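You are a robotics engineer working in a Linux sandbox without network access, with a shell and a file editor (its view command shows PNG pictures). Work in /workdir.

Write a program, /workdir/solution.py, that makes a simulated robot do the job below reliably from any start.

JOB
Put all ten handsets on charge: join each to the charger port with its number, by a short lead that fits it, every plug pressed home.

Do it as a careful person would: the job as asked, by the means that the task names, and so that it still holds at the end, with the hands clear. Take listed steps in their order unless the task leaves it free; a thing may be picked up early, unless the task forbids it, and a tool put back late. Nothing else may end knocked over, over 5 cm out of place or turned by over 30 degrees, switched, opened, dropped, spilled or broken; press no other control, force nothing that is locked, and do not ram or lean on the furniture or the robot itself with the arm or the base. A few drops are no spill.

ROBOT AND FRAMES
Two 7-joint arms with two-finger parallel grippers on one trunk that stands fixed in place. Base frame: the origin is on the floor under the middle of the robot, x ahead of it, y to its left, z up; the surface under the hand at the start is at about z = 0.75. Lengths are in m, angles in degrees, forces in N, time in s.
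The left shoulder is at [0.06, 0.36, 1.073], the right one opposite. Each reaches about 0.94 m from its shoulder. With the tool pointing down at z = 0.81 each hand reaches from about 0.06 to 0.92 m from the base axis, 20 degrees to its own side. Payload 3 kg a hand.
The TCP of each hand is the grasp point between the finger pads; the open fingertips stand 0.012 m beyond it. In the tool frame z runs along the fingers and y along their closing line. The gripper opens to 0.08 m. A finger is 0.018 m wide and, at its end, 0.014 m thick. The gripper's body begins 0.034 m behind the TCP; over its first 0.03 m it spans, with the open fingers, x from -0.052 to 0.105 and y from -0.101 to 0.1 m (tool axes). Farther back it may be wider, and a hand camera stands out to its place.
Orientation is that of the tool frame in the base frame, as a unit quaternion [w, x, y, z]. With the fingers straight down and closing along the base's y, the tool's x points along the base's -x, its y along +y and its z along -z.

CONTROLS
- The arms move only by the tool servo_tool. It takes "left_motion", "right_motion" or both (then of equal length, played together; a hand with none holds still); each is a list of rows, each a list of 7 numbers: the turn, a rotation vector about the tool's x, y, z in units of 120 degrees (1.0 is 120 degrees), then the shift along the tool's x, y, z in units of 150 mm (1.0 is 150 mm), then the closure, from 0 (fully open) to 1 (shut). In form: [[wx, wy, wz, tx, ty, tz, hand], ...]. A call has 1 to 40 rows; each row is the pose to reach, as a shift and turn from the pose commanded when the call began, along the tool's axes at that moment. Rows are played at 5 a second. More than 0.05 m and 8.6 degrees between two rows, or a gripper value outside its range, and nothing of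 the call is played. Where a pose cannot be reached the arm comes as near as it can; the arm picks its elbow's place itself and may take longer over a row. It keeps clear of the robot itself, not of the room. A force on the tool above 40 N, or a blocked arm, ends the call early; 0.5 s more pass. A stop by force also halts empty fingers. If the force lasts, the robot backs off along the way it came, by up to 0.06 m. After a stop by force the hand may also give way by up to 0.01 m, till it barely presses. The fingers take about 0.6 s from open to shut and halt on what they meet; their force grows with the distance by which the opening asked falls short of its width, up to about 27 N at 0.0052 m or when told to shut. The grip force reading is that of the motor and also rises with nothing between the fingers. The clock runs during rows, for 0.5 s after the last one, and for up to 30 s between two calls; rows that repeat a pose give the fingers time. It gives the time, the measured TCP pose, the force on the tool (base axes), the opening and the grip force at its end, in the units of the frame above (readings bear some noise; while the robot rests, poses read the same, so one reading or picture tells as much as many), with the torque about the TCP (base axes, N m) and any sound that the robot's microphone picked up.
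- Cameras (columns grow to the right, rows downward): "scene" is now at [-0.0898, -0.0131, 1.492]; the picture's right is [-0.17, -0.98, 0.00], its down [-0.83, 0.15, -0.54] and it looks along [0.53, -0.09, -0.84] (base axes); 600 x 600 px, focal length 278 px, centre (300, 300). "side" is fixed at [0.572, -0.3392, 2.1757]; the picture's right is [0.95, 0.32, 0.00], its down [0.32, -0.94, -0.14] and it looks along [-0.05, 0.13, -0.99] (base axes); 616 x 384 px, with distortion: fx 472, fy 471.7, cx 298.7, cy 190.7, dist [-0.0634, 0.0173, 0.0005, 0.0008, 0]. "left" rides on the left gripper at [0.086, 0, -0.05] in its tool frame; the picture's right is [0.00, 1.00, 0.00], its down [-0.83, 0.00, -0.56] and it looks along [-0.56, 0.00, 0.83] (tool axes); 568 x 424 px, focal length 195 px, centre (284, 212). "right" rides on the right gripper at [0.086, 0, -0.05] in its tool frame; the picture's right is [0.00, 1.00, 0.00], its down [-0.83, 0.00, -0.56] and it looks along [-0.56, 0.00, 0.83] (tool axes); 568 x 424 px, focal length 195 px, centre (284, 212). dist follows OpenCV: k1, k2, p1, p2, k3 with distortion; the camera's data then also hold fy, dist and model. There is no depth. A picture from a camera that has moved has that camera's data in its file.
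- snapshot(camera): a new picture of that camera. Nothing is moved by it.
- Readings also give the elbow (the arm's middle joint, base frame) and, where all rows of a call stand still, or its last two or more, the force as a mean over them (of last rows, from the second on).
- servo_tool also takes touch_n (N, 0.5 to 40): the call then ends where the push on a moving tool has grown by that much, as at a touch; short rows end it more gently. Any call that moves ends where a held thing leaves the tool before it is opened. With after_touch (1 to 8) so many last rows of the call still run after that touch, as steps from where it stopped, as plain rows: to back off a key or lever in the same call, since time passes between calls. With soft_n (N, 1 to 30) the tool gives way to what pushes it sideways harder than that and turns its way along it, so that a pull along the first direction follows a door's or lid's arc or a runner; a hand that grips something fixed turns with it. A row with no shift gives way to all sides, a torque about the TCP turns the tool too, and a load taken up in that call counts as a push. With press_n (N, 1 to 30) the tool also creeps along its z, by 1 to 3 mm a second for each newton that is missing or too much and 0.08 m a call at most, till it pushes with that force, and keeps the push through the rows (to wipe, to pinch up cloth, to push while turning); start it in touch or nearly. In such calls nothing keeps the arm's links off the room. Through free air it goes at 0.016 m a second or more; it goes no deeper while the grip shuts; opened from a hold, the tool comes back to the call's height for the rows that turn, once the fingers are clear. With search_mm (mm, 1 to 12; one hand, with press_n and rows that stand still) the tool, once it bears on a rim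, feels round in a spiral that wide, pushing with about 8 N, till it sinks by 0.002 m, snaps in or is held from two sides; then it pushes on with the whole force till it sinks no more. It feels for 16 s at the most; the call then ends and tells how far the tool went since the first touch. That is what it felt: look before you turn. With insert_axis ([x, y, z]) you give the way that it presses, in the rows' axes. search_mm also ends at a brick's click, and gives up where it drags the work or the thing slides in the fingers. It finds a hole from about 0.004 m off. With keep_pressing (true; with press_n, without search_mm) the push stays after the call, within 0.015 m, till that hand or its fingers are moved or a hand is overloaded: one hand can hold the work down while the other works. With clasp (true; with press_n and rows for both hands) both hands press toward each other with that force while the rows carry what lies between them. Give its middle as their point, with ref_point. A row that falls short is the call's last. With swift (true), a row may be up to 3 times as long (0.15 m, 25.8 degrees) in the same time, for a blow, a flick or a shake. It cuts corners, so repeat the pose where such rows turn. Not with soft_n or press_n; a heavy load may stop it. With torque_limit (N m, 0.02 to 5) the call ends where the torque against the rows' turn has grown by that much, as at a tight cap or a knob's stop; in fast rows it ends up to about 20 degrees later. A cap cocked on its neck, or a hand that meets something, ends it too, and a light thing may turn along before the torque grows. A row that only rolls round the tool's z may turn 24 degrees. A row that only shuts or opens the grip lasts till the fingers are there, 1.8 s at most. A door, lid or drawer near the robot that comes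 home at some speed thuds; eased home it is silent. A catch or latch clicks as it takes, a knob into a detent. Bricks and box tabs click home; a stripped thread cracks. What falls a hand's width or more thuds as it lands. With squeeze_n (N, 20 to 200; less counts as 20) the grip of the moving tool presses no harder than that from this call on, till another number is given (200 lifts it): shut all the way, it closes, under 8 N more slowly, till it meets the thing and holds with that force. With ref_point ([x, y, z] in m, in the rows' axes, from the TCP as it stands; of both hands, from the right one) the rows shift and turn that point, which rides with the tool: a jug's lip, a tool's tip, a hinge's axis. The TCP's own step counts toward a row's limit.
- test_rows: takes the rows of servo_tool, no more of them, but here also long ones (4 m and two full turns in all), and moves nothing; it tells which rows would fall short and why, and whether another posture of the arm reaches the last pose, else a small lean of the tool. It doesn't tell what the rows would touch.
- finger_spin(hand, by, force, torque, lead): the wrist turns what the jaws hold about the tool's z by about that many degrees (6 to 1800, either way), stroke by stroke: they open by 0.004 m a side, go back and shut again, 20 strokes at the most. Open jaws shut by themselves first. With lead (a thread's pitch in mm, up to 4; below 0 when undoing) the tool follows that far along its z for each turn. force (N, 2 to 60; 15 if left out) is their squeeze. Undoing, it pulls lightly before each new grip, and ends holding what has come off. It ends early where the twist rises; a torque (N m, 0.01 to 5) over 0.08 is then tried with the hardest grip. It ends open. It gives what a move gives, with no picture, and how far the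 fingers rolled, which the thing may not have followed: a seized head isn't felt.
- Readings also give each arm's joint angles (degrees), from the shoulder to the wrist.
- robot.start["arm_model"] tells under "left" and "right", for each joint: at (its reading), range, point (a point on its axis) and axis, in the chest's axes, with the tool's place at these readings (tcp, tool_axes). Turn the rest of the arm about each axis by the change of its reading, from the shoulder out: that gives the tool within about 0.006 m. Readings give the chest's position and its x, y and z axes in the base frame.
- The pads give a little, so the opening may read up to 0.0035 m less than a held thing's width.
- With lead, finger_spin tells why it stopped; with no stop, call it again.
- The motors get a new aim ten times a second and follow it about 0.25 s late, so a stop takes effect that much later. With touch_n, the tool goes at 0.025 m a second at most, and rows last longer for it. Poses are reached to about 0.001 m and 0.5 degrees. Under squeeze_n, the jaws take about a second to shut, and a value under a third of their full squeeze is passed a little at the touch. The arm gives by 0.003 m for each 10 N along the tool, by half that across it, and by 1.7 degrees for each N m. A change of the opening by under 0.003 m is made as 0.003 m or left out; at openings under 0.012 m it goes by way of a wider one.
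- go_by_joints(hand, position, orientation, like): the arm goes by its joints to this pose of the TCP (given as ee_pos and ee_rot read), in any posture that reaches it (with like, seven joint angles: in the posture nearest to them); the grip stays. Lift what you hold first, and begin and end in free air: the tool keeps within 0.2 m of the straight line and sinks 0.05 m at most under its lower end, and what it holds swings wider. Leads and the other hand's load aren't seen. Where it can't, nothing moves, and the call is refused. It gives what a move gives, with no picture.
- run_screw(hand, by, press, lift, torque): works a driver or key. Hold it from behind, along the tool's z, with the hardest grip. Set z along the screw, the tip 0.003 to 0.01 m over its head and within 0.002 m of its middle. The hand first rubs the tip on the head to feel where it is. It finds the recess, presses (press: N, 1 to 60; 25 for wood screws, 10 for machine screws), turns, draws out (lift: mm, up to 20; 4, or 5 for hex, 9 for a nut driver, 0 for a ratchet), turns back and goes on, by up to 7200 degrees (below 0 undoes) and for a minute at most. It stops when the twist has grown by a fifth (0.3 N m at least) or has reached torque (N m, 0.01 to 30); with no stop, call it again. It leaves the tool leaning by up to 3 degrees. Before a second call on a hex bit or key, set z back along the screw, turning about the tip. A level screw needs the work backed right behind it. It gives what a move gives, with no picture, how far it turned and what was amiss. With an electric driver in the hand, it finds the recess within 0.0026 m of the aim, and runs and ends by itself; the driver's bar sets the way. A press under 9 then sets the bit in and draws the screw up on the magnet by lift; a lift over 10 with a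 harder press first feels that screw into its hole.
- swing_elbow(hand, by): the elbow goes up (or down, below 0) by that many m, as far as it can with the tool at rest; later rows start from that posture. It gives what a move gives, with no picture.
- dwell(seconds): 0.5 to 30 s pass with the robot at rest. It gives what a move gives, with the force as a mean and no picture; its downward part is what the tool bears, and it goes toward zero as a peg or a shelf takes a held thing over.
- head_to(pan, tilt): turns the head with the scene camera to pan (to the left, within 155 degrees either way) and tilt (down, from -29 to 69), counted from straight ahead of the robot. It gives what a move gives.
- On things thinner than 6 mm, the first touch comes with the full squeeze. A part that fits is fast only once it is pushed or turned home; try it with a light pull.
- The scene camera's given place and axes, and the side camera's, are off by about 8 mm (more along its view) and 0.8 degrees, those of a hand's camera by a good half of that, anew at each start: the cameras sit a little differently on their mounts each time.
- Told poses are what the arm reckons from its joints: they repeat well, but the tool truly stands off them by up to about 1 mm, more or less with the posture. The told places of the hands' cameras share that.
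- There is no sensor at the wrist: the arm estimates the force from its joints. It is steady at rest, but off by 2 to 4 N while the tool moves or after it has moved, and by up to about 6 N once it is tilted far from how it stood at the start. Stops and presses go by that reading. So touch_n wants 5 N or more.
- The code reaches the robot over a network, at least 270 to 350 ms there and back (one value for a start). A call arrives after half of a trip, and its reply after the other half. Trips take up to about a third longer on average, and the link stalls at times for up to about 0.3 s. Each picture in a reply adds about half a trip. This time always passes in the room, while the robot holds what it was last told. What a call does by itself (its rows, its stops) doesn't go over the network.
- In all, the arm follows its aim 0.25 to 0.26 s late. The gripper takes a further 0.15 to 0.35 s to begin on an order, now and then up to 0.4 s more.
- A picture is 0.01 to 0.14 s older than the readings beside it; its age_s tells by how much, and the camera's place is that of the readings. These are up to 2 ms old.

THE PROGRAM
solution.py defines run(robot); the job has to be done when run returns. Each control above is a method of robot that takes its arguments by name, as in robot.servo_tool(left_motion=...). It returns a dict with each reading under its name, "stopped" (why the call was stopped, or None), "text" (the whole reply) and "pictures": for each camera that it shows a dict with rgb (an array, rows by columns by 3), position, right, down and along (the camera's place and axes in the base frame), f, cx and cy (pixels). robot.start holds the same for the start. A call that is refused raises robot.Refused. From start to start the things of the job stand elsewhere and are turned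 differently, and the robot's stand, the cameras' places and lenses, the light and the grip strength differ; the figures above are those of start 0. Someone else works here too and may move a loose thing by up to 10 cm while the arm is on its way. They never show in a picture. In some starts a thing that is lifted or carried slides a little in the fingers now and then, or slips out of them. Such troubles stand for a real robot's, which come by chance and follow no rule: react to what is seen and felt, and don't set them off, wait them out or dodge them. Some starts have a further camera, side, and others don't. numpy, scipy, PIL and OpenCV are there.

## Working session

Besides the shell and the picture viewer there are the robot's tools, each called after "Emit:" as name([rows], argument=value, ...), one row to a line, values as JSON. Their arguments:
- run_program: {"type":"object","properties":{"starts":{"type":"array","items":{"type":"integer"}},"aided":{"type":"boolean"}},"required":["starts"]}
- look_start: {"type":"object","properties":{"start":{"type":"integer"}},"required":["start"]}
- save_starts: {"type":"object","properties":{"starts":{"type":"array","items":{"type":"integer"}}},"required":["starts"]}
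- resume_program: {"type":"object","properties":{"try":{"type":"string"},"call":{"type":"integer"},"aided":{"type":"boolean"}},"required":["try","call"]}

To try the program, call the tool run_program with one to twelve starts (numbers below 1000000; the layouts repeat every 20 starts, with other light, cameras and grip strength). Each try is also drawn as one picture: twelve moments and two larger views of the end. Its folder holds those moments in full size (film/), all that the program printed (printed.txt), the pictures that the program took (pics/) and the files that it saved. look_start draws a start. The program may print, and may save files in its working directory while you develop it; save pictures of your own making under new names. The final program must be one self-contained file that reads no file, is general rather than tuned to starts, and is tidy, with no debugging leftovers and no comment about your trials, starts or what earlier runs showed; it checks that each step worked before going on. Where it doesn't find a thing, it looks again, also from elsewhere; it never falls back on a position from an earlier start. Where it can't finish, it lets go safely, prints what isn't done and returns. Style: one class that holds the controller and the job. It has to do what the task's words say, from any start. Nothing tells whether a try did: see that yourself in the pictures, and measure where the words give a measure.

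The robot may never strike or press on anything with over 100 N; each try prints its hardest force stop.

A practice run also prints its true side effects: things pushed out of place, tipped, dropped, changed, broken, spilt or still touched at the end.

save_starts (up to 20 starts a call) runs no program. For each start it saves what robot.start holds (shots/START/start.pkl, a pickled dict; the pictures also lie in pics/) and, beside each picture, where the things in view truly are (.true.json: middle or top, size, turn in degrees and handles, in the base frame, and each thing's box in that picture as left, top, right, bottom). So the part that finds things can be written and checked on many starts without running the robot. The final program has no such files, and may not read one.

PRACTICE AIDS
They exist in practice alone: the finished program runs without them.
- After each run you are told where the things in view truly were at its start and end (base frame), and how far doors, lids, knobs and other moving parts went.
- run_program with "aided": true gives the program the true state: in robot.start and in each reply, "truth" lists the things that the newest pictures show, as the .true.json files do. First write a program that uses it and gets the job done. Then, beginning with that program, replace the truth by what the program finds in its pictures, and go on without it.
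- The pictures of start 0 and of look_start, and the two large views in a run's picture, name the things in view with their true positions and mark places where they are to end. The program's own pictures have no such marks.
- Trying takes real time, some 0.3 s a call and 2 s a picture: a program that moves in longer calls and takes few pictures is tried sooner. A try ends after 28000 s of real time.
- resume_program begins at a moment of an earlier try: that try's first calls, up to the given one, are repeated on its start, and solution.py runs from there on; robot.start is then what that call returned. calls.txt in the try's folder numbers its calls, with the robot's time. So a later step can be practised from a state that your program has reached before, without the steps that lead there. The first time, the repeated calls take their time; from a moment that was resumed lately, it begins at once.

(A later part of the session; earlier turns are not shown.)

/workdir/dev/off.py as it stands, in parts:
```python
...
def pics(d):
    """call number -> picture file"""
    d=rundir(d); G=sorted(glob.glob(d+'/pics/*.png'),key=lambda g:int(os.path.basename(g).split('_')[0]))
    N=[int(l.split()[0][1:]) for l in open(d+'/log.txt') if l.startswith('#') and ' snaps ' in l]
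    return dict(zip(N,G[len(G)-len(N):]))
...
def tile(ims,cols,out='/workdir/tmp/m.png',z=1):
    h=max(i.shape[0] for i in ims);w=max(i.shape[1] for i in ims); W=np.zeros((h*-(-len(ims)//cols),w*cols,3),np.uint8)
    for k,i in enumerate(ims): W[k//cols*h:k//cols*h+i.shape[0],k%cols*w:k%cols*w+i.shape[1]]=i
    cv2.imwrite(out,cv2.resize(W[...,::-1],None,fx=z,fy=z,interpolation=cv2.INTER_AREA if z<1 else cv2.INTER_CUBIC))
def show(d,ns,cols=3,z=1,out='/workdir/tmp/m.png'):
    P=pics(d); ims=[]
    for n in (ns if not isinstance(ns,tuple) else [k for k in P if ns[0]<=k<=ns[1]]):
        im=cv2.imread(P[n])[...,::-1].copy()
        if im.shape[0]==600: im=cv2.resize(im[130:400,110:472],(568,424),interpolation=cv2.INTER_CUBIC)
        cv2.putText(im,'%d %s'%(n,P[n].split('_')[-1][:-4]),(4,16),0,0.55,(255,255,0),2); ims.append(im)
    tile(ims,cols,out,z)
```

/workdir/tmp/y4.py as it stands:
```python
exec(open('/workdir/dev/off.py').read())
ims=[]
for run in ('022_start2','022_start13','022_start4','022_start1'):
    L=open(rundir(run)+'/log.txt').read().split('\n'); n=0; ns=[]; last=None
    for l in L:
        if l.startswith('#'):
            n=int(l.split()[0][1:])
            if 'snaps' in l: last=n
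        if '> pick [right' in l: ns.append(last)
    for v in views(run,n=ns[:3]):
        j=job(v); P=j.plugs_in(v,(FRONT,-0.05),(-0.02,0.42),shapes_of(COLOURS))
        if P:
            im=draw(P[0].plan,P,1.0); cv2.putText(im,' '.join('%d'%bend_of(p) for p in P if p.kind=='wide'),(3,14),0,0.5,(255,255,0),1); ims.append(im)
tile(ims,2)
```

```bash
cd /workdir; for s in 48 50; do echo == $s; dev/lg.sh 031_start$s 150; done
```

```text
== 48
26 wide [<slot 9>]
44 pick [right <b wide 0.88 (0.418,-0.343) 120 c56> w154 w074 [802.5+]
72 pick [left <b black edge 0.78 (0.406,-0.145) 106 c26> w073 w073 [896.4+]
95 wide [<slot 10>]
95 fetch [<w white 0.88 (0.432,0.008) 249 c36> right]
112 fetch [<w wide edge 0.85 (0.406,-0.026) 9 c7> right]
129 pick [right <w wide edge 0.91 (0.400,-0.079) 229 c56> w074 w074 [804.6 -1,-0,-6] [R801.9+]
156 pick [left <w white edge 0.77 (0.416,-0.215) 77 c42> w061 w061 [926.2+]
179 wide [<slot 7>]
186 fetch [<b wide 0.89 (0.555,-0.429) 91 c56> right]
204 pick [right <b wide 0.85 (0.406,-0.190) 313 c13> w154 w076 [802.2+]
230 pick [left <b black 0.81 (0.417,-0.022) 101 c43> w122 w124 [898.0+]
253 wide [<slot 8>]
261 pick [right <w wide 0.84 (0.436,0.102) 272 c56> w154
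   #270  p=[0.4365, 0.1002, 0.8967] w=0.0000 F=[0.6, -1.6, -0.9] STOP  7 (right hand): the held thing left the tool
270 !!! wide stopped in row 7 (right hand): the held thing left the tool; the commanded pose is now the measured one
275 wide [<slot 8>]
278 pick [right <w wide 0.87 (0.436,0.095) 279 c17> w154 w074 [798.8+]
304 pick [left <w white 0.77 (0.436,-0.095) 88 c44> w119 w122 [930.4 -3,-4,-2] [R929.3] [929.1 -4,-2,-1] [922.7 -1,-4,-5] [R917.9]
339 !!! press_home the plug did not go home
340 set_down [right <slot 8>]
352 lay_out [<slot 8> <w white edge 0.70 (0.381,-0.126) 121 c32>]
356 !!! look_closely the plug is not where it was seen
364 lay_out [<slot 8> <w white edge 0.69 (0.382,-0.127) 121 c32>]
382 lay_out [<slot 8> <w white edge 0.71 (0.399,-0.151) 90 c29>]
385 !!! look_closely the plug is not where it was seen
393 lay_out [<slot 8> <w white edge 0.70 (0.399,-0.164) 88 c33>]
400 !!! lay_out the fingers shut on nothing
408 lay_out [<slot 8> <w white edge 0.71 (0.406,-0.166) 84 c34>]
418 !!! lay_out the fingers shut on nothing
   #421  p=[0.4088, -0.1761, 1.0609] w=0.0260 F=[-1.7, 1.6, 0.4]  heard: thud
424 wide [<slot 5>]
432 fetch [<b wide 0.82 (0.639,0.129) 248 c56> right]
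448 pick [right <b wide 0.89 (0.405,-0.062) 268 c56> w154 w074 [803.7+]
474 pick [left <b black 0.80 (0.418,0.045) 99 c42> w103 w103 [897.4+]
507 wide [<slot 6>]
511 fetch [<w white edge 0.90 (0.416,-0.137) 228 c52> right]
   #520  p=[0.4233, -0.1222, 1.0845] w=0.0000 F=[-1.0, 1.8, 0.9] STOP  14 (left hand): the held thing left the tool
520 !!! fetch stopped in row 14 (left hand): the held thing left the tool; the commanded pose is now the measured one
524 wide [<slot 6>]
531 pick [right <w wide 0.91 (0.466,-0.413) 73 c56> w154 w074 [802.4+]
559 pick [left <w white 0.79 (0.417,-0.032) 86 c46> w112 w114 [927.1+]
582 wide [<slot 2>]
638 fetch [<b wide 0.83 (0.725,-0.314) 94 c56> right]
650 pick [right <b wide 0.83 (0.574,-0.454) 123 c56> w154 w074 [800.7+]
677 pick [left <b black 0.83 (0.351,0.046) 193 c33> w121 w125 [897.5+]
699 wide [<slot 4>]
699 pick [right <w wide 0.78 (0.552,0.160) 249 c14> w150
   #707  p=[0.491, 0.1586, 0.8967] w=0.0000 F=[-0.8, -1.5, -1.6] STOP  7 (right hand): the held thing left the tool
707 !!! wide stopped in row 7 (right hand): the held thing left the tool; the commanded pose is now the measured one
712 wide [<slot 4>]
715 pick [right <w wide 0.82 (0.485,0.154) 241 c5> w154 w074 [800.6+]
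741 pick [left <w white 0.81 (0.437,0.064) 88 c44> w119 w113 [928.1 -2,6,-3] [R923.6+]
768 wide [<slot 3>]
775 fetch [<w wide 0.77 (0.558,-0.498) 131 c56> right]
793 fetch [<w wide 0.76 (0.734,0.084) 271 c56> right]
804 fetch [<w wide 0.83 (0.710,0.117) 315 c56> right]
815 fetch [<w wide 0.82 (0.655,0.183) 300 c56> right]
830 pick [right <w wide 0.87 (0.407,-0.162) 276 c56> w154 w074 [802.8+]
856 pick [left <w white 0.77 (0.430,0.102) 93 c44> w118 w120 [931.7 -5,-2,-2] [R924.1+]
883 wide [<slot 1>]
899 fetch [<w wide 0.84 (0.580,-0.434) 112 c56> right]
912 fetch [<w wide 0.93 (0.590,-0.482) 102 c56> right]
927 fetch [<w wide 0.94 (0.588,-0.433) 101 c56> right]
944 pick [right <w wide 0.90 (0.409,0.008) 267 c44> w154 w074 [803.8+]
970 pick [left <w white 0.78 (0.374,0.038) 221 c44> w120 w121 [931.7 -0,-3,-2] [R928.0] [928.6 -3,0,-1] [917.0 1,-8,-11]
1002 !!! press_home the plug did not go home
1003 set_down [right <slot 1>]
1015 lay_out [<slot 1> <w white edge 0.75 (0.433,0.126) 18 c5>]
1030 pick [left <w white 0.77 (0.415,0.131) 53 c47> w061 w061 [925.9+]
== 50
26 wide [<slot 9>]
44 fetch [<b wide 0.82 (0.282,-0.372) 61 c11> right]
62 pick [right <b wide 0.89 (0.304,-0.037) 260 c51> w151 w073 [804.9+]
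88 pick [left <b black 0.88 (0.312,-0.154) 92 c43> w101 w101 [898.8+]
111 wide [<slot 10>]
120 pick [right <w wide 0.78 (0.289,0.108) 258 c56> w151 w073 [801.7+]
153 pick [left <w white 0.87 (0.326,-0.163) 95 c45> w109 w112 [926.5+]
176 wide [<slot 7>]
183 fetch [<b wide 0.86 (0.459,-0.417) 79 c56> right]
199 pick [right <b wide 0.88 (0.299,-0.036) 243 c22> w154 w073 [806.8+]
226 pick [left <b black 0.86 (0.297,-0.062) 93 c43> w101 w101 [898.6+]
249 wide [<slot 8>]
252 pick [right <w wide 0.83 (0.307,0.039) 249 c56> w154 w073 [801.1+]
278 pick [left <w white 0.89 (0.332,-0.097) 94 c44> w118 w112 [927.1+]
301 wide [<slot 5>]
304 pick [right <b wide 0.89 (0.549,0.162) 294 c56> w151 w073 [802.1+]
330 pick [left <b black 0.90 (0.333,0.021) 90 c43> w104 w104 [898.7+]
362 wide [<slot 6>]
365 fetch [<w wide 0.85 (0.456,0.125) 284 c56> right]
381 pick [right <w wide 0.90 (0.307,-0.034) 273 c56> w154 w073 [803.5+]
407 pick [left <w white 0.88 (0.325,-0.006) 95 c44> w109 w112 [927.7+]
430 wide [<slot 2>]
437 fetch [<b wide 0.74 (0.587,-0.363) 92 c56> right]
461 fetch [<b black 0.68 (0.598,-0.462) 22 c30> right]
478 fetch [<b wide 0.88 (0.336,-0.141) 247 c56> right]
495 pick [right <b wide 0.89 (0.300,-0.036) 246 c49> w151 w073 [801.6+]
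521 pick [left <b black 0.87 (0.317,0.068) 70 c9> w101 w101 [906.0 2,5,-1] [902.3 -3,5,-2] [R884.8] [885.6 -5,-4,-3]
554 !!! press_home the plug did not go home
555 set_down [right <slot 2>]
   #563  p=[0.3074, 0.0364, 1.0601] w=0.0801 F=[1.8, 1.4, -0.9]  heard: thud
567 lay_out [<slot 2> <b black edge 0.75 (0.391,0.117) 352 c3>]
582 lay_out [<slot 2> <b black edge 0.80 (0.350,0.054) 63 c4>]
597 lay_anew [<slot 2> -0.115]
   #603  p=[0.3143, 0.1403, 1.1081] w=0.0073 F=[1.8, -0.3, -0.3]  heard: pop [798.0+]
613 lay_out [<slot 2> <b black edge 0.77 (0.388,0.095) 348 c3>]
630 lay_anew [<slot 2> -0.065]
   #636  p=[0.3638, 0.1401, 1.109] w=0.0073 F=[1.0, -0.2, 0.2]  heard: pop [805.3+]
646 lay_out [<slot 2> <b black edge 0.76 (0.394,0.107) 338 c4>]
658 !!! small the free end does not come to lie within reach
666 lay_out [<slot 2> <b black edge 0.77 (0.342,0.060) 64 c4>]
680 lay_out [<slot 2> <b black edge 0.82 (0.355,0.028) 109 c4>]
694 lay_anew [<slot 2> -0.115]
   #700  p=[0.3138, 0.1395, 1.1094] w=0.0073 F=[1.9, 1.1, -0.5]  heard: pop [797.0+]
710 lay_out [<slot 2> <b black edge 0.77 (0.376,0.097) 349 c4>]
725 lay_anew [<slot 2> -0.065]
   #731  p=[0.3621, 0.1399, 1.1083] w=0.0076 F=[1.6, -1.5, -0.6]  heard: pop [797.1+]
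741 lay_out [<slot 2> <b black edge 0.75 (0.400,0.095) 344 c3>]
```

```bash
cd /workdir; cat > tmp/a1.py <<'E'
exec(open('/workdir/dev/off.py').read())
ims=[]
for run,ns in (('031_start45',(600,700)),('031_start47',(585,690))):
    P=pics(run); print([ (k,P[k].split('_')[-1][:-4]) for k in P if ns[0]<=k<=ns[1]])
E
python3 tmp/a1.py; ls runs/031_start45 runs/031_start45/film | head -40
```

```text
[(603, 'left'), (607, 'left'), (620, 'right'), (625, 'right'), (628, 'right'), (633, 'left'), (636, 'left'), (644, 'left'), (649, 'right'), (663, 'left'), (671, 'left'), (675, 'left'), (689, 'right'), (694, 'right'), (698, 'left')]
[(587, 'left'), (597, 'left'), (601, 'left'), (615, 'right'), (620, 'right'), (623, 'right'), (628, 'left'), (633, 'right'), (647, 'left'), (655, 'left'), (659, 'left'), (673, 'right'), (678, 'right'), (682, 'left'), (685, 'left'), (690, 'right')]
runs/031_start45:
calls.txt
film
film.png
log.txt
pics
printed.txt
s0026.pkl
s0077.pkl
s0080.pkl
s0085.pkl
s0104.pkl
s0110.pkl
s0136.pkl
s0139.pkl
s0144.pkl
s0164.pkl
s0170.pkl
s0208.pkl
s0211.pkl
s0216.pkl
s0236.pkl
s0242.pkl
s0260.pkl
s0263.pkl
s0268.pkl
s0287.pkl
s0293.pkl
s0347.pkl
s0350.pkl
s0355.pkl
s0375.pkl
s0390.pkl
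s0431.pkl
s0434.pkl
s0439.pkl
s0459.pkl
s0465.pkl
s0517.pkl
s0519.pkl
```

```bash
cd /workdir; cat > tmp/a1.py <<'E'
exec(open('/workdir/dev/off.py').read())
ims=[]
for run,ns in (('031_start45',(663,671)),('031_start47',(647,655))):
    P=pics(run)
    for n in ns:
        im=cv2.imread(P[n])[...,::-1].copy(); im=cv2.resize(im,None,fx=1.5,fy=1.5,interpolation=cv2.INTER_CUBIC); cv2.putText(im,'%s %d'%(run,n),(4,16),0,0.55,(255,255,0),2); ims.append(im)
tile(ims,2)
E
python3 tmp/a1.py
```

```text
(no output)
```

View /workdir/tmp/m.png

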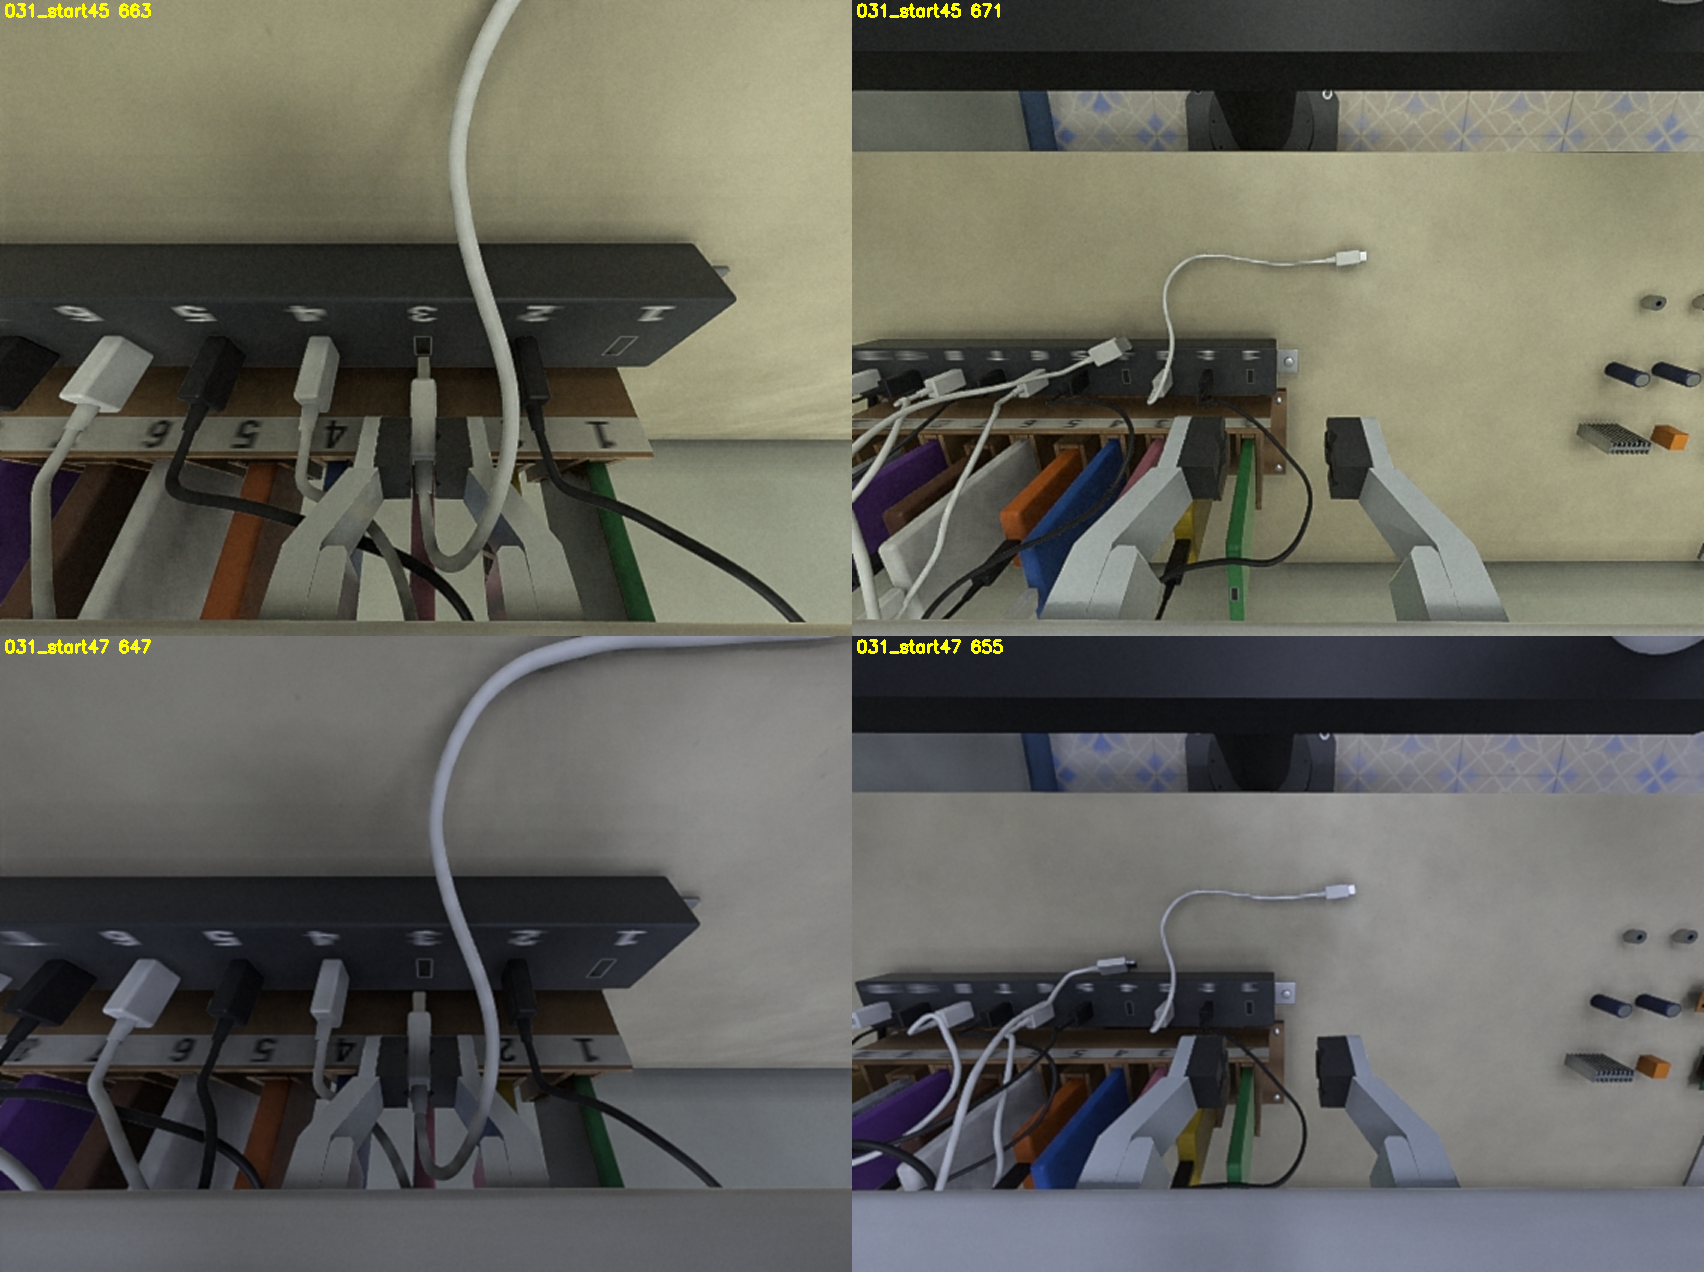

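```bash
cd /workdir; cat > tmp/a1.py <<'E'
exec(open('/workdir/dev/off.py').read())
P=pics('031_start50'); print([ (k,P[k].split('_')[-1][:-4]) for k in P if 510<=k<=600])
show('031_start50',(515,597),3)
E
python3 tmp/a1.py; awk '/^#521 /,/^#566 /' runs/031_start50/log.txt | cut -c1-220
```

```text
[(514, 'left'), (521, 'left'), (525, 'left'), (539, 'right'), (567, 'left'), (571, 'left'), (582, 'left'), (586, 'left'), (597, 'left')]
#521 t=1173.9 r=1609 snaps camer=left 
<< find_free_end <b black 0.87 (0.3177,0.0681) 70 c9> [None None]
>> pick [left <b black 0.87 (0.3177,0.0681) 70 c9> 0.900]
>>> look_closely [left <b black 0.87 (0.3177,0.0681) 70 c9> <>]
#522 t=1176.5 r=1611 servo left_=3 | p=[0.3751, 0.0806, 1.0598] w=0.0322 F=[1.3, 0.2, -0.4] q=[22, -12, 14, 131, 14, 77, 30] 
#523 t=1179.9 r=1613 go_by hand=left | p=[0.3187, 0.07, 1.0603] w=0.0322 F=[1.4, -0.5, 0.2] q=[39, -28, 9, 148, 5, 60, -65] 
#524 t=1181.9 r=1614 servo left_=5 | p=[0.3172, 0.0699, 0.838] w=0.0322 F=[0.5, 0.0, 0.5] q=[37, 3, 11, 158, -2, 18, -60] 
#525 t=1181.9 r=1615 snaps camer=left 
<<< look_closely <b black 0.80 (0.3176,0.0663) 71 c6> [None None]
#526 t=1184.6 r=1619 servo left_=4 | p=[0.318, 0.0679, 0.7834] w=0.0202 F=[0.0, 0.2, -0.3] q=[40, 15, 6, 156, -11, 9, -52] 
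#527 t=1186.9 r=1622 servo touch=14 left_=7 | p=[0.3188, 0.0682, 0.7635] w=0.0202 F=[0.7, -1.1, 0.0] q=[42, 19, 4, 155, -12, 6, -51] 
#528 t=1188.5 r=1624 servo left_=1 | p=[0.3189, 0.0684, 0.7636] w=0.0101 F=[0.8, -0.9, 0.2] q=[42, 19, 4, 155, -12, 6, -51] 
<< pick True [<held black face [-0.0025  0.      0.0096] w 0.0101> None]
#529 t=1192.1 r=1630 servo left_=10 | p=[0.3414, 0.059, 0.8846] w=0.0101 F=[-1.0, -2.7, -1.5] q=[-52, 29, 94, 155, 100, 7, -154] 
>> hand_over [left]
#530 t=1195.2 r=1634 go_by hand=right | p=[0.3414, -0.016, 1.0601] w=0.0322 F=[0.7, 0.6, -0.1] q=[57, -27, -9, 157, 61, 28, -93] 
#531 t=1197.7 r=1638 servo right=8 | p=[0.3419, 0.025, 0.9051] w=0.0322 F=[1.5, 0.3, 0.0] q=[66, 2, -13, 148, 106, 27, -136] 
#532 t=1199.3 r=1641 servo touch=10 right=3 | p=[0.3409, 0.0336, 0.8964] w=0.0322 F=[0.9, 1.0, -0.1] q=[66, 4, -13, 146, 107, 28, -137] 
#533 t=1200.8 r=1643 servo right=1 | p=[0.341, 0.0335, 0.8966] w=0.0101 F=[1.1, 1.0, 0.1] q=[66, 4, -13, 146, 107, 28, -137] 
#534 t=1202.2 r=1645 servo left_=1 | p=[0.3411, 0.0587, 0.8845] w=0.0322 F=[-1.2, -2.2, -0.9] q=[-52, 29, 94, 155, 100, 7, -154] 
#535 t=1204.3 r=1649 servo left_=6 | p=[0.3415, 0.1197, 0.9883] w=0.0322 F=[-0.4, -2.1, -0.9] q=[-115, 37, 145, 170, 47, 23, -100] 
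#536 t=1205.7 r=1650 servo left_=2 | p=[0.3563, 0.1068, 1.0607] w=0.0322 F=[-1.4, -1.9, -0.7] q=[-121, 42, 152, 165, 36, 32, -84] 
#537 t=1211.1 r=1658 go_by hand=left | p=[0.3596, 0.3999, 1.4006] w=0.0322 F=[0.8, -0.1, 0.6] q=[-5, -34, -1, 101, -1, 113, -57] 
<< hand_over None [None <held black face [ 0.0003 -0.      0.0239] w 0.0101>]
#538 t=1215.4 r=1664 servo right=16 | p=[0.5079, -0.0201, 0.9594] w=0.0101 F=[-0.6, 1.7, -1.4] q=[62, 11, -25, 123, 7, 47, 32] 
>> press_home [right [ 0.5078 -0.02    0.874 ] 180]
#539 t=1215.4 r=1665 snaps camer=right 
#540 t=1218.4 r=1669 servo right=8 | p=[0.5086, -0.0203, 0.9149] w=0.0101 F=[-1.7, 0.9, 0.2] q=[60, 16, -24, 124, 10, 42, 30] 
#541 t=1236.3 r=1701 servo right=10 press=20 searc=5 | p=[0.5111, -0.0139, 0.906] w=0.0101 F=[-4.3, 1.1, 5.9] q=[59, 18, -22, 123, 10, 41, 31]  the right : [0.002, 0.0052, -0.0007]
#542 t=1237.4 r=1703 servo right=1 | p=[0.5118, -0.015, 0.9061] w=0.0101 F=[-2.0, 1.9, 2.3] q=[59, 18, -22, 123, 10, 41, 31] 
#543 t=1238.9 r=1705 servo right=3 | p=[0.5117, -0.0149, 0.9177] w=0.0101 F=[-0.4, 0.9, -1.0] q=[59, 16, -22, 123, 9, 42, 32] 
#544 t=1240.2 r=1706 servo right=2 | p=[0.5083, -0.0203, 0.9154] w=0.0101 F=[0.8, 2.0, -0.5] q=[62, 14, -24, 129, 2, 32, 37] 
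#545 t=1258.3 r=1738 servo right=10 press=10 searc=5 | p=[0.505, -0.015, 0.9023] w=0.0101 F=[-3.1, -0.9, 9.0] q=[62, 16, -23, 129, 2, 30, 39]  the right : [-0.0029, 0.0046, -0.0021]
#546 t=1259.4 r=1740 servo right=1 | p=[0.5055, -0.0149, 0.9025] w=0.0101 F=[-2.0, 0.3, 2.9] q=[61, 16, -23, 129, 2, 30, 39] 
#547 t=1261.0 r=1742 servo right=2 | p=[0.5074, -0.0202, 0.9027] w=0.0101 F=[-0.6, 1.7, -0.5] q=[61, 16, -23, 129, 2, 30, 38] 
#548 t=1264.9 r=1749 servo right=15 press=22 | p=[0.5067, -0.0181, 0.8848] w=0.0104 F=[-6.0, 0.8, 21.3] q=[59, 18, -21, 130, 3, 28, 37] 
#549 t=1266.1 r=1751 servo right=1 | p=[0.5067, -0.0191, 0.885] w=0.0104 F=[-2.9, 2.5, 3.5] q=[59, 18, -21, 130, 3, 28, 37] 
#550 t=1268.4 r=1755 servo right=7 | p=[0.5066, -0.0194, 0.9165] w=0.0104 F=[-1.6, 2.1, -0.7] q=[60, 14, -22, 129, 0, 32, 38] 
#551 t=1269.7 r=1757 servo right=2 | p=[0.5095, -0.0201, 0.915] w=0.0104 F=[-0.2, 1.6, -0.9] q=[53, 18, -18, 118, 14, 52, 27] 
#552 t=1288.6 r=1791 servo right=10 press=10 searc=5 | p=[0.5045, -0.0235, 0.8856] w=0.0104 F=[5.1, 1.4, 8.2] q=[52, 20, -16, 121, 13, 46, 28]  the right : [-0.0053, -0.0039, -0.0034]
#553 t=1289.7 r=1792 servo right=1 | p=[0.5016, -0.0234, 0.8853] w=0.0104 F=[2.7, 2.2, 2.2] q=[52, 20, -16, 121, 13, 46, 27] 
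#554 t=1292.0 r=1796 servo right=7 | p=[0.5007, -0.0233, 0.918] w=0.0104 F=[0.3, 1.9, -0.6] q=[52, 16, -16, 121, 11, 50, 29] 
!!! SETBACK in press_home the plug did not go home
> recover [<slot 2>]
#555 t=1293.1 r=1798 servo left_=1 | p=[0.36, 0.3999, 1.4003] w=0.0322 F=[1.2, -0.9, 1.0] q=[-5, -34, -1, 101, -1, 113, -57] 
>> set_down [right <slot 2>]
#556 t=1297.6 r=1806 servo right=18 | p=[0.3067, 0.1008, 0.8704] w=0.0104 F=[1.1, -0.5, -0.5] q=[62, 13, 0, 137, 122, 22, -144] 
#557 t=1299.0 r=1808 servo right=2 | p=[0.3066, 0.0994, 0.8392] w=0.0104 F=[1.8, 0.0, -0.3] q=[65, 18, -4, 136, 126, 26, -149] 
#558 t=1300.9 r=1811 servo touch=14 right=4 | p=[0.3064, 0.1004, 0.8203] w=0.0104 F=[2.6, 0.7, -0.7] q=[66, 21, -4, 135, 128, 27, -152] 
#559 t=1302.4 r=1812 servo right=1 | p=[0.3063, 0.1006, 0.8204] w=0.0232 F=[2.6, 0.8, -0.7] q=[66, 21, -4, 135, 128, 27, -152] 
#560 t=1304.1 r=1815 servo right=1 | p=[0.3063, 0.1006, 0.8204] w=0.0801 F=[2.6, 0.8, -0.7] q=[66, 21, -4, 135, 128, 27, -152] 
#561 t=1305.2 r=1816 servo right=1 | p=[0.3063, 0.1006, 0.8204] w=0.0801 F=[2.5, 0.8, -0.7] q=[66, 21, -4, 135, 128, 27, -152] 
#562 t=1307.1 r=1819 servo right=5 | p=[0.3068, 0.0374, 0.884] w=0.0801 F=[1.3, 1.4, -1.6] q=[62, 4, -5, 148, 117, 26, -144] 
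#563 t=1308.8 r=1821 servo right=4 | p=[0.3074, 0.0364, 1.0601] w=0.0801 F=[1.8, 1.4, -0.9] q=[58, -23, -1, 154, 68, 24, -91]  heard: thud
#564 t=1312.7 r=1825 go_by hand=right | p=[0.3603, -0.3998, 1.3995] w=0.0801 F=[-0.2, 0.9, -0.3] q=[-5, -34, -2, 101, -1, 113, -56] 
> plug_in_small [<slot 2>]
>> find_free_end [<slot 2>]
#565 t=1315.8 r=1826 go_by hand=left | p=[0.3751, 0.0803, 1.0599] w=0.0322 F=[1.0, 0.2, 1.1] q=[28, -12, 8, 131, 13, 77, 31] 
#566 t=1317.3 r=1827 servo left_=3 | p=[0.3759, 0.0799, 0.9539] w=0.0322 F=[1.1, 0.2, 0.8] q=[28, -3, 9, 138, 14, 61, 28] 
```

View /workdir/tmp/m.png

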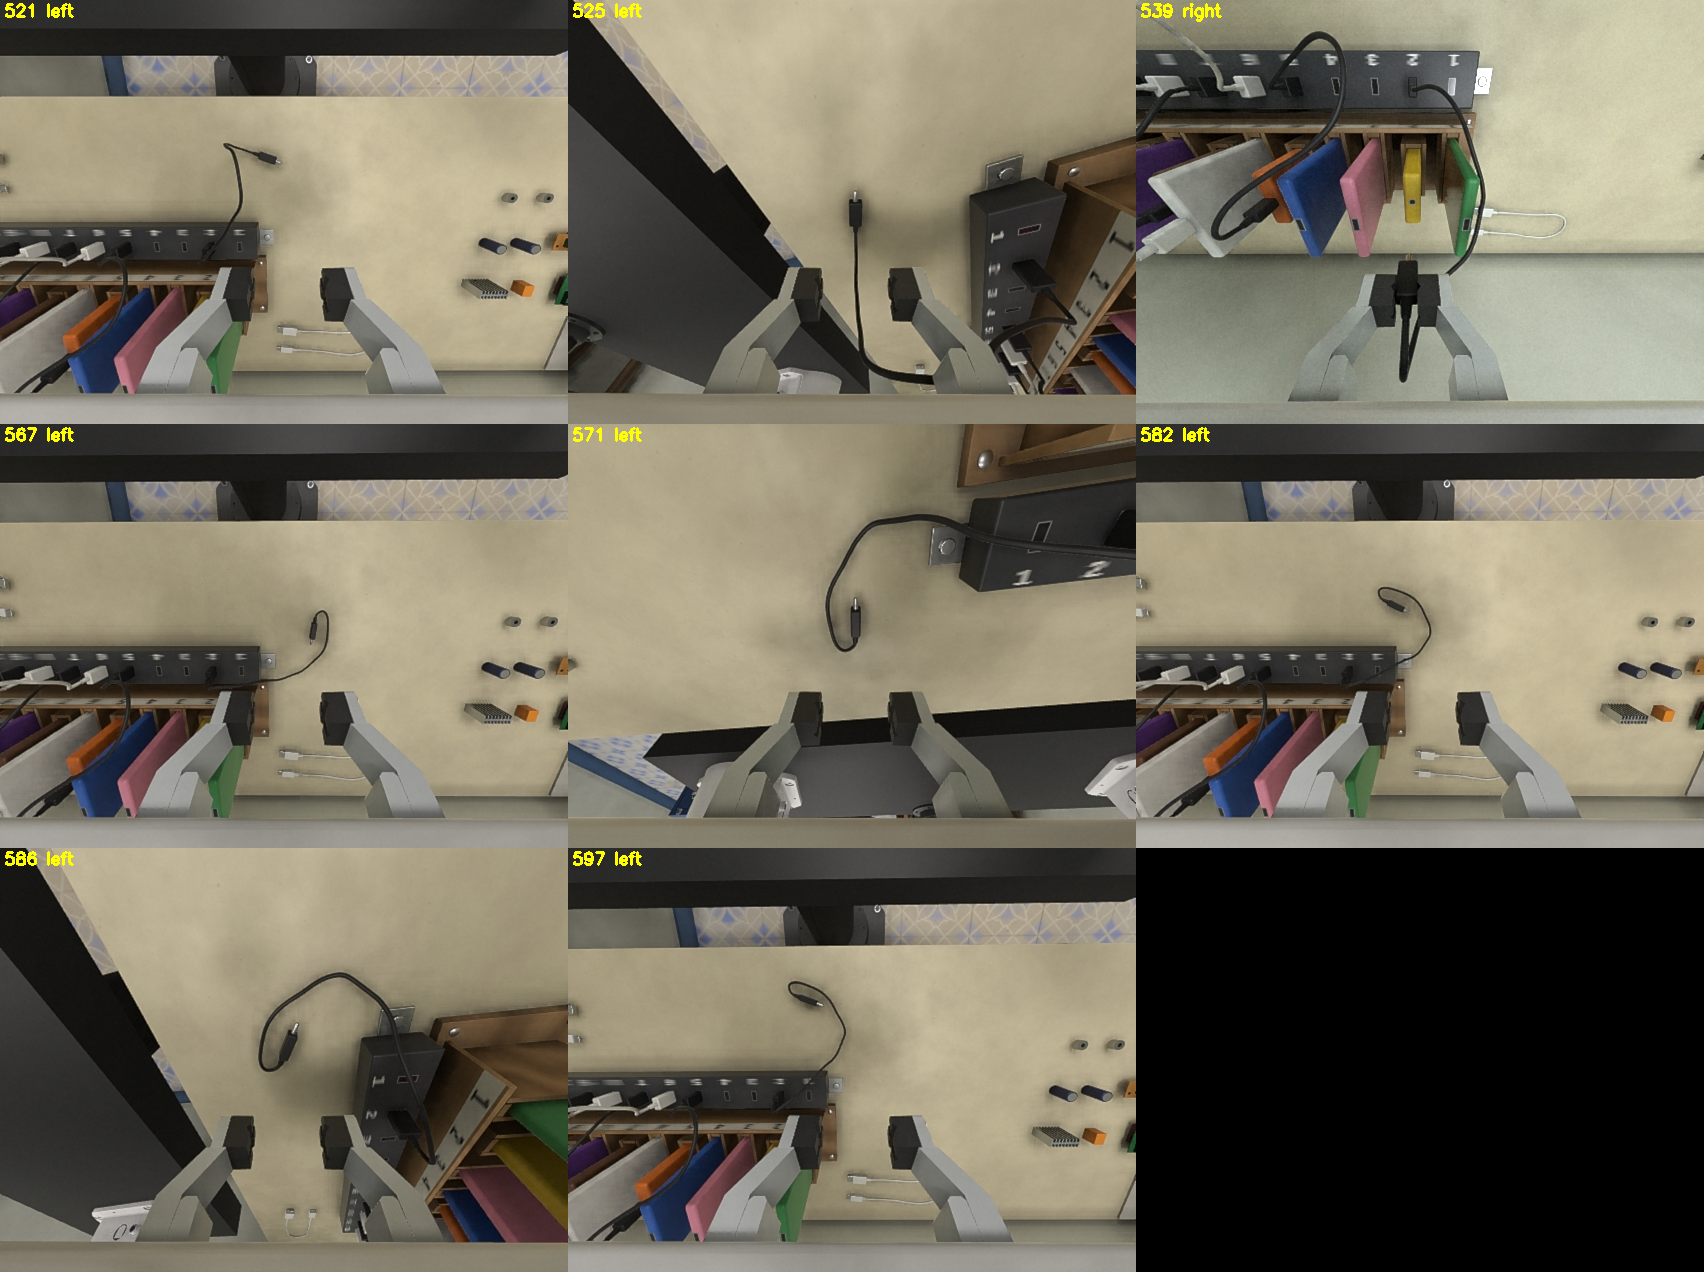

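```bash
cd /workdir; cat tmp/y2.py
```

```text
exec(open('/workdir/dev/off.py').read())
# outcome table of white insertions, with crops
rows=[]; ims=[]
for run in sys.argv[1:]:
    L=open(rundir(run)+'/log.txt').read().split('\n'); P=pics(run)
    for i,l in enumerate(L):
        m=re.match(r'>+ press_home \[right \[\s*(\S+)\s+(\S+)\s+0.902\s*\] (\d+)',l)
        if not m: continue
        hole=np.array([float(m[1]),float(m[2]),0.902]); n=int(L[i+1].split()[0][1:])
        pk=[x for x in L[:i] if re.match(r'<+ pick',x)][-1]; ho=[x for x in L[:i] if re.match(r'<+ hand_over',x)][-1]
        res=[]
        for x in L[i+2:i+30]:
            if not x.startswith('#'): break
            if 'press=' in x:
                p=np.array(eval(re.search(r'p=(\[.*?\])',x)[1])); d=re.search(r' : (\[.*?\])',x)
                res.append('%s%s%s%s'%('' if 'searc' in x else 'R',np.round((p-hole)*1000,1),np.round(np.array(eval(d[1]))*1000).astype(int) if d else '','+' if 'snap' in x else ''))
        st=pickle.load(open(sorted(f for f in glob.glob(rundir(run)+'/s*.pkl') if int(f[-8:-4])<n)[-1],'rb')); h=st['held']['right']
        print(run[2:],n,m[3],'w',re.findall(r'w ([\d.]+)',pk)[0][3:],re.findall(r'w ([\d.]+)',ho)[0][3:],'f',np.round(h.face[[0,2]]*1000,1),*res[:3])
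        im=cv2.imread(P[n])[...,::-1][175:345,224:344]; im=cv2.resize(im,None,fx=1.6,fy=1.6,interpolation=cv2.INTER_CUBIC)
        cv2.putText(im,'%s %d %s'%(run[9:],n,'ok' if '+' in res[0] else 'BAD' if '+' not in ''.join(res) else 'late'),(2,14),0,0.5,(255,255,0),2); ims.append(im)
tile(ims[:32],8)
```

```bash
cd /workdir; sed -e 's/0\.902/0.874/g' -e 's/\[175:345,224:344\]/[225:385,234:334]/' -e 's/fx=1.6,fy=1.6/fx=2.1,fy=2.1/' tmp/y2.py > tmp/y4.py; python3 tmp/y4.py 031_start{40,42,45,47,48,50} 029_start{1,3}
```

```text
1_start40 105 180 w 102 104 f [ 0.3 24.8] [ 1.2  0.3 23.5][ 1  0 -7]+
1_start40 303 180 w 102 102 f [-0.2 24. ] [-0.8  1.  23.1][-1  0 -7]+
1_start40 435 180 w 102 102 f [-0.3 24.3] [ 0.1  0.6 23.1][ 0  0 -7]+
1_start40 592 180 w 102 104 f [ 0.7 23.3] [ 0.   1.2 22.2][ 0  1 -7]+
1_start42 106 180 w 100 100 f [ 0.3 24.3] [-1.6  0.7 24.7][-2  0 -9]+
1_start42 240 180 w 119 122 f [ 0.8 24.3] [-2.6  2.3 24.2][-4  2 -9]+
1_start42 535 180 w 100 100 f [-0.3 23.7] [-0.8  0.6 22.6][ 0  0 -7]+
1_start42 700 180 w 100 100 f [-0.6 24.4] [-1.1  1.6 25.4][ 0  0 -7]+
1_start45 105 180 w 100 100 f [-0.9 23.8] [-0.4 -0.1 23. ][ 0  0 -7]+
1_start45 237 180 w 100 100 f [ 0.2 24.4] [ 1.4  0.6 22.6][ 0  0 -7]+
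1_start45 376 180 w 100 100 f [ 0.2 25.5] [ 0.5  0.  23.7][ 0  0 -7]+
1_start45 544 180 w 118 122 f [-0.9 24.7] [-3.5  1.6 23.8][ -3   1 -10]+
1_start47 105 180 w 099 099 f [ 0.1 23.8] [ 0.8  0.6 22.4][ 1  0 -7]+
1_start47 234 180 w 120 123 f [ 0.2 24.3] [-0.3 -0.1 24.6][-1 -1 -9]+
1_start47 370 180 w 099 099 f [ 0.7 24.3] [ 0.1  0.2 23.1][-1  0 -7]+
1_start47 538 180 w 117 117 f [-0.3 23.9] [-0.9  0.8 23.1][-1  0 -7]+
1_start48 90 180 w 073 073 f [ 0.9 24.5] [ 1.8 -0.2 22.4][ 0  0 -7]+
1_start48 248 180 w 122 124 f [ 0.8 24.5] [-1.4  0.3 24. ][ -3   0 -10]+
1_start48 492 180 w 103 103 f [ 0.7 24.6] [-0.2  0.5 23.4][ 0  0 -7]+
1_start48 694 180 w 121 125 f [-0.2 24.6] [ 0.  -1.4 23.5][  0  -2 -10]+
1_start50 106 180 w 101 101 f [-0.1 24.2] [ 0.4  0.8 24.8][ 0  0 -7]+
1_start50 244 180 w 101 101 f [ 0.5 24.3] [ 0.9  1.3 24.6][ 0  0 -7]+
1_start50 348 180 w 104 104 f [ 0.1 23.9] [-0.5  0.2 24.7][ 0  0 -7]+
1_start50 539 180 w 101 101 f [ 0.3 23.9] [ 3.3  6.1 32. ][ 2  5 -1] [-2.8  5.  28.3][-3  5 -2] R[-1.1  1.9 10.8]
9_start1 107 180 w 070 070 f [ 0.2 24.6] [-0.4 -1.8 26.7][-1 -2 -9]+
9_start1 320 180 w 102 102 f [ 0.8 24.6] [ 1.2  0.6 25.3][ 0  0 -7]+
9_start1 505 180 w 102 102 f [-0.4 24.4] [-0.7  0.6 24.2][ 0  0 -7]+
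9_start1 823 180 w 118 122 f [-0.1 24.8] [-3.2  2.6 24.9][ -3   2 -11]+
9_start3 104 180 w 103 105 f [ 0.1 24.4] [ 0.5 -0.1 16.7][ 0  0 -7]+
9_start3 236 180 w 103 103 f [ 0.4 23.8] [ 1.4  0.5 22.6][ 1  0 -7]+
9_start3 360 180 w 073 073 f [ 0.2 24.1] [ 0.5  1.5 24.2][ 0  2 -7]+
9_start3 529 180 w 118 118 f [-0.6 24.4] [-1.1  1.8 26. ][ 0  1 -7]+
```

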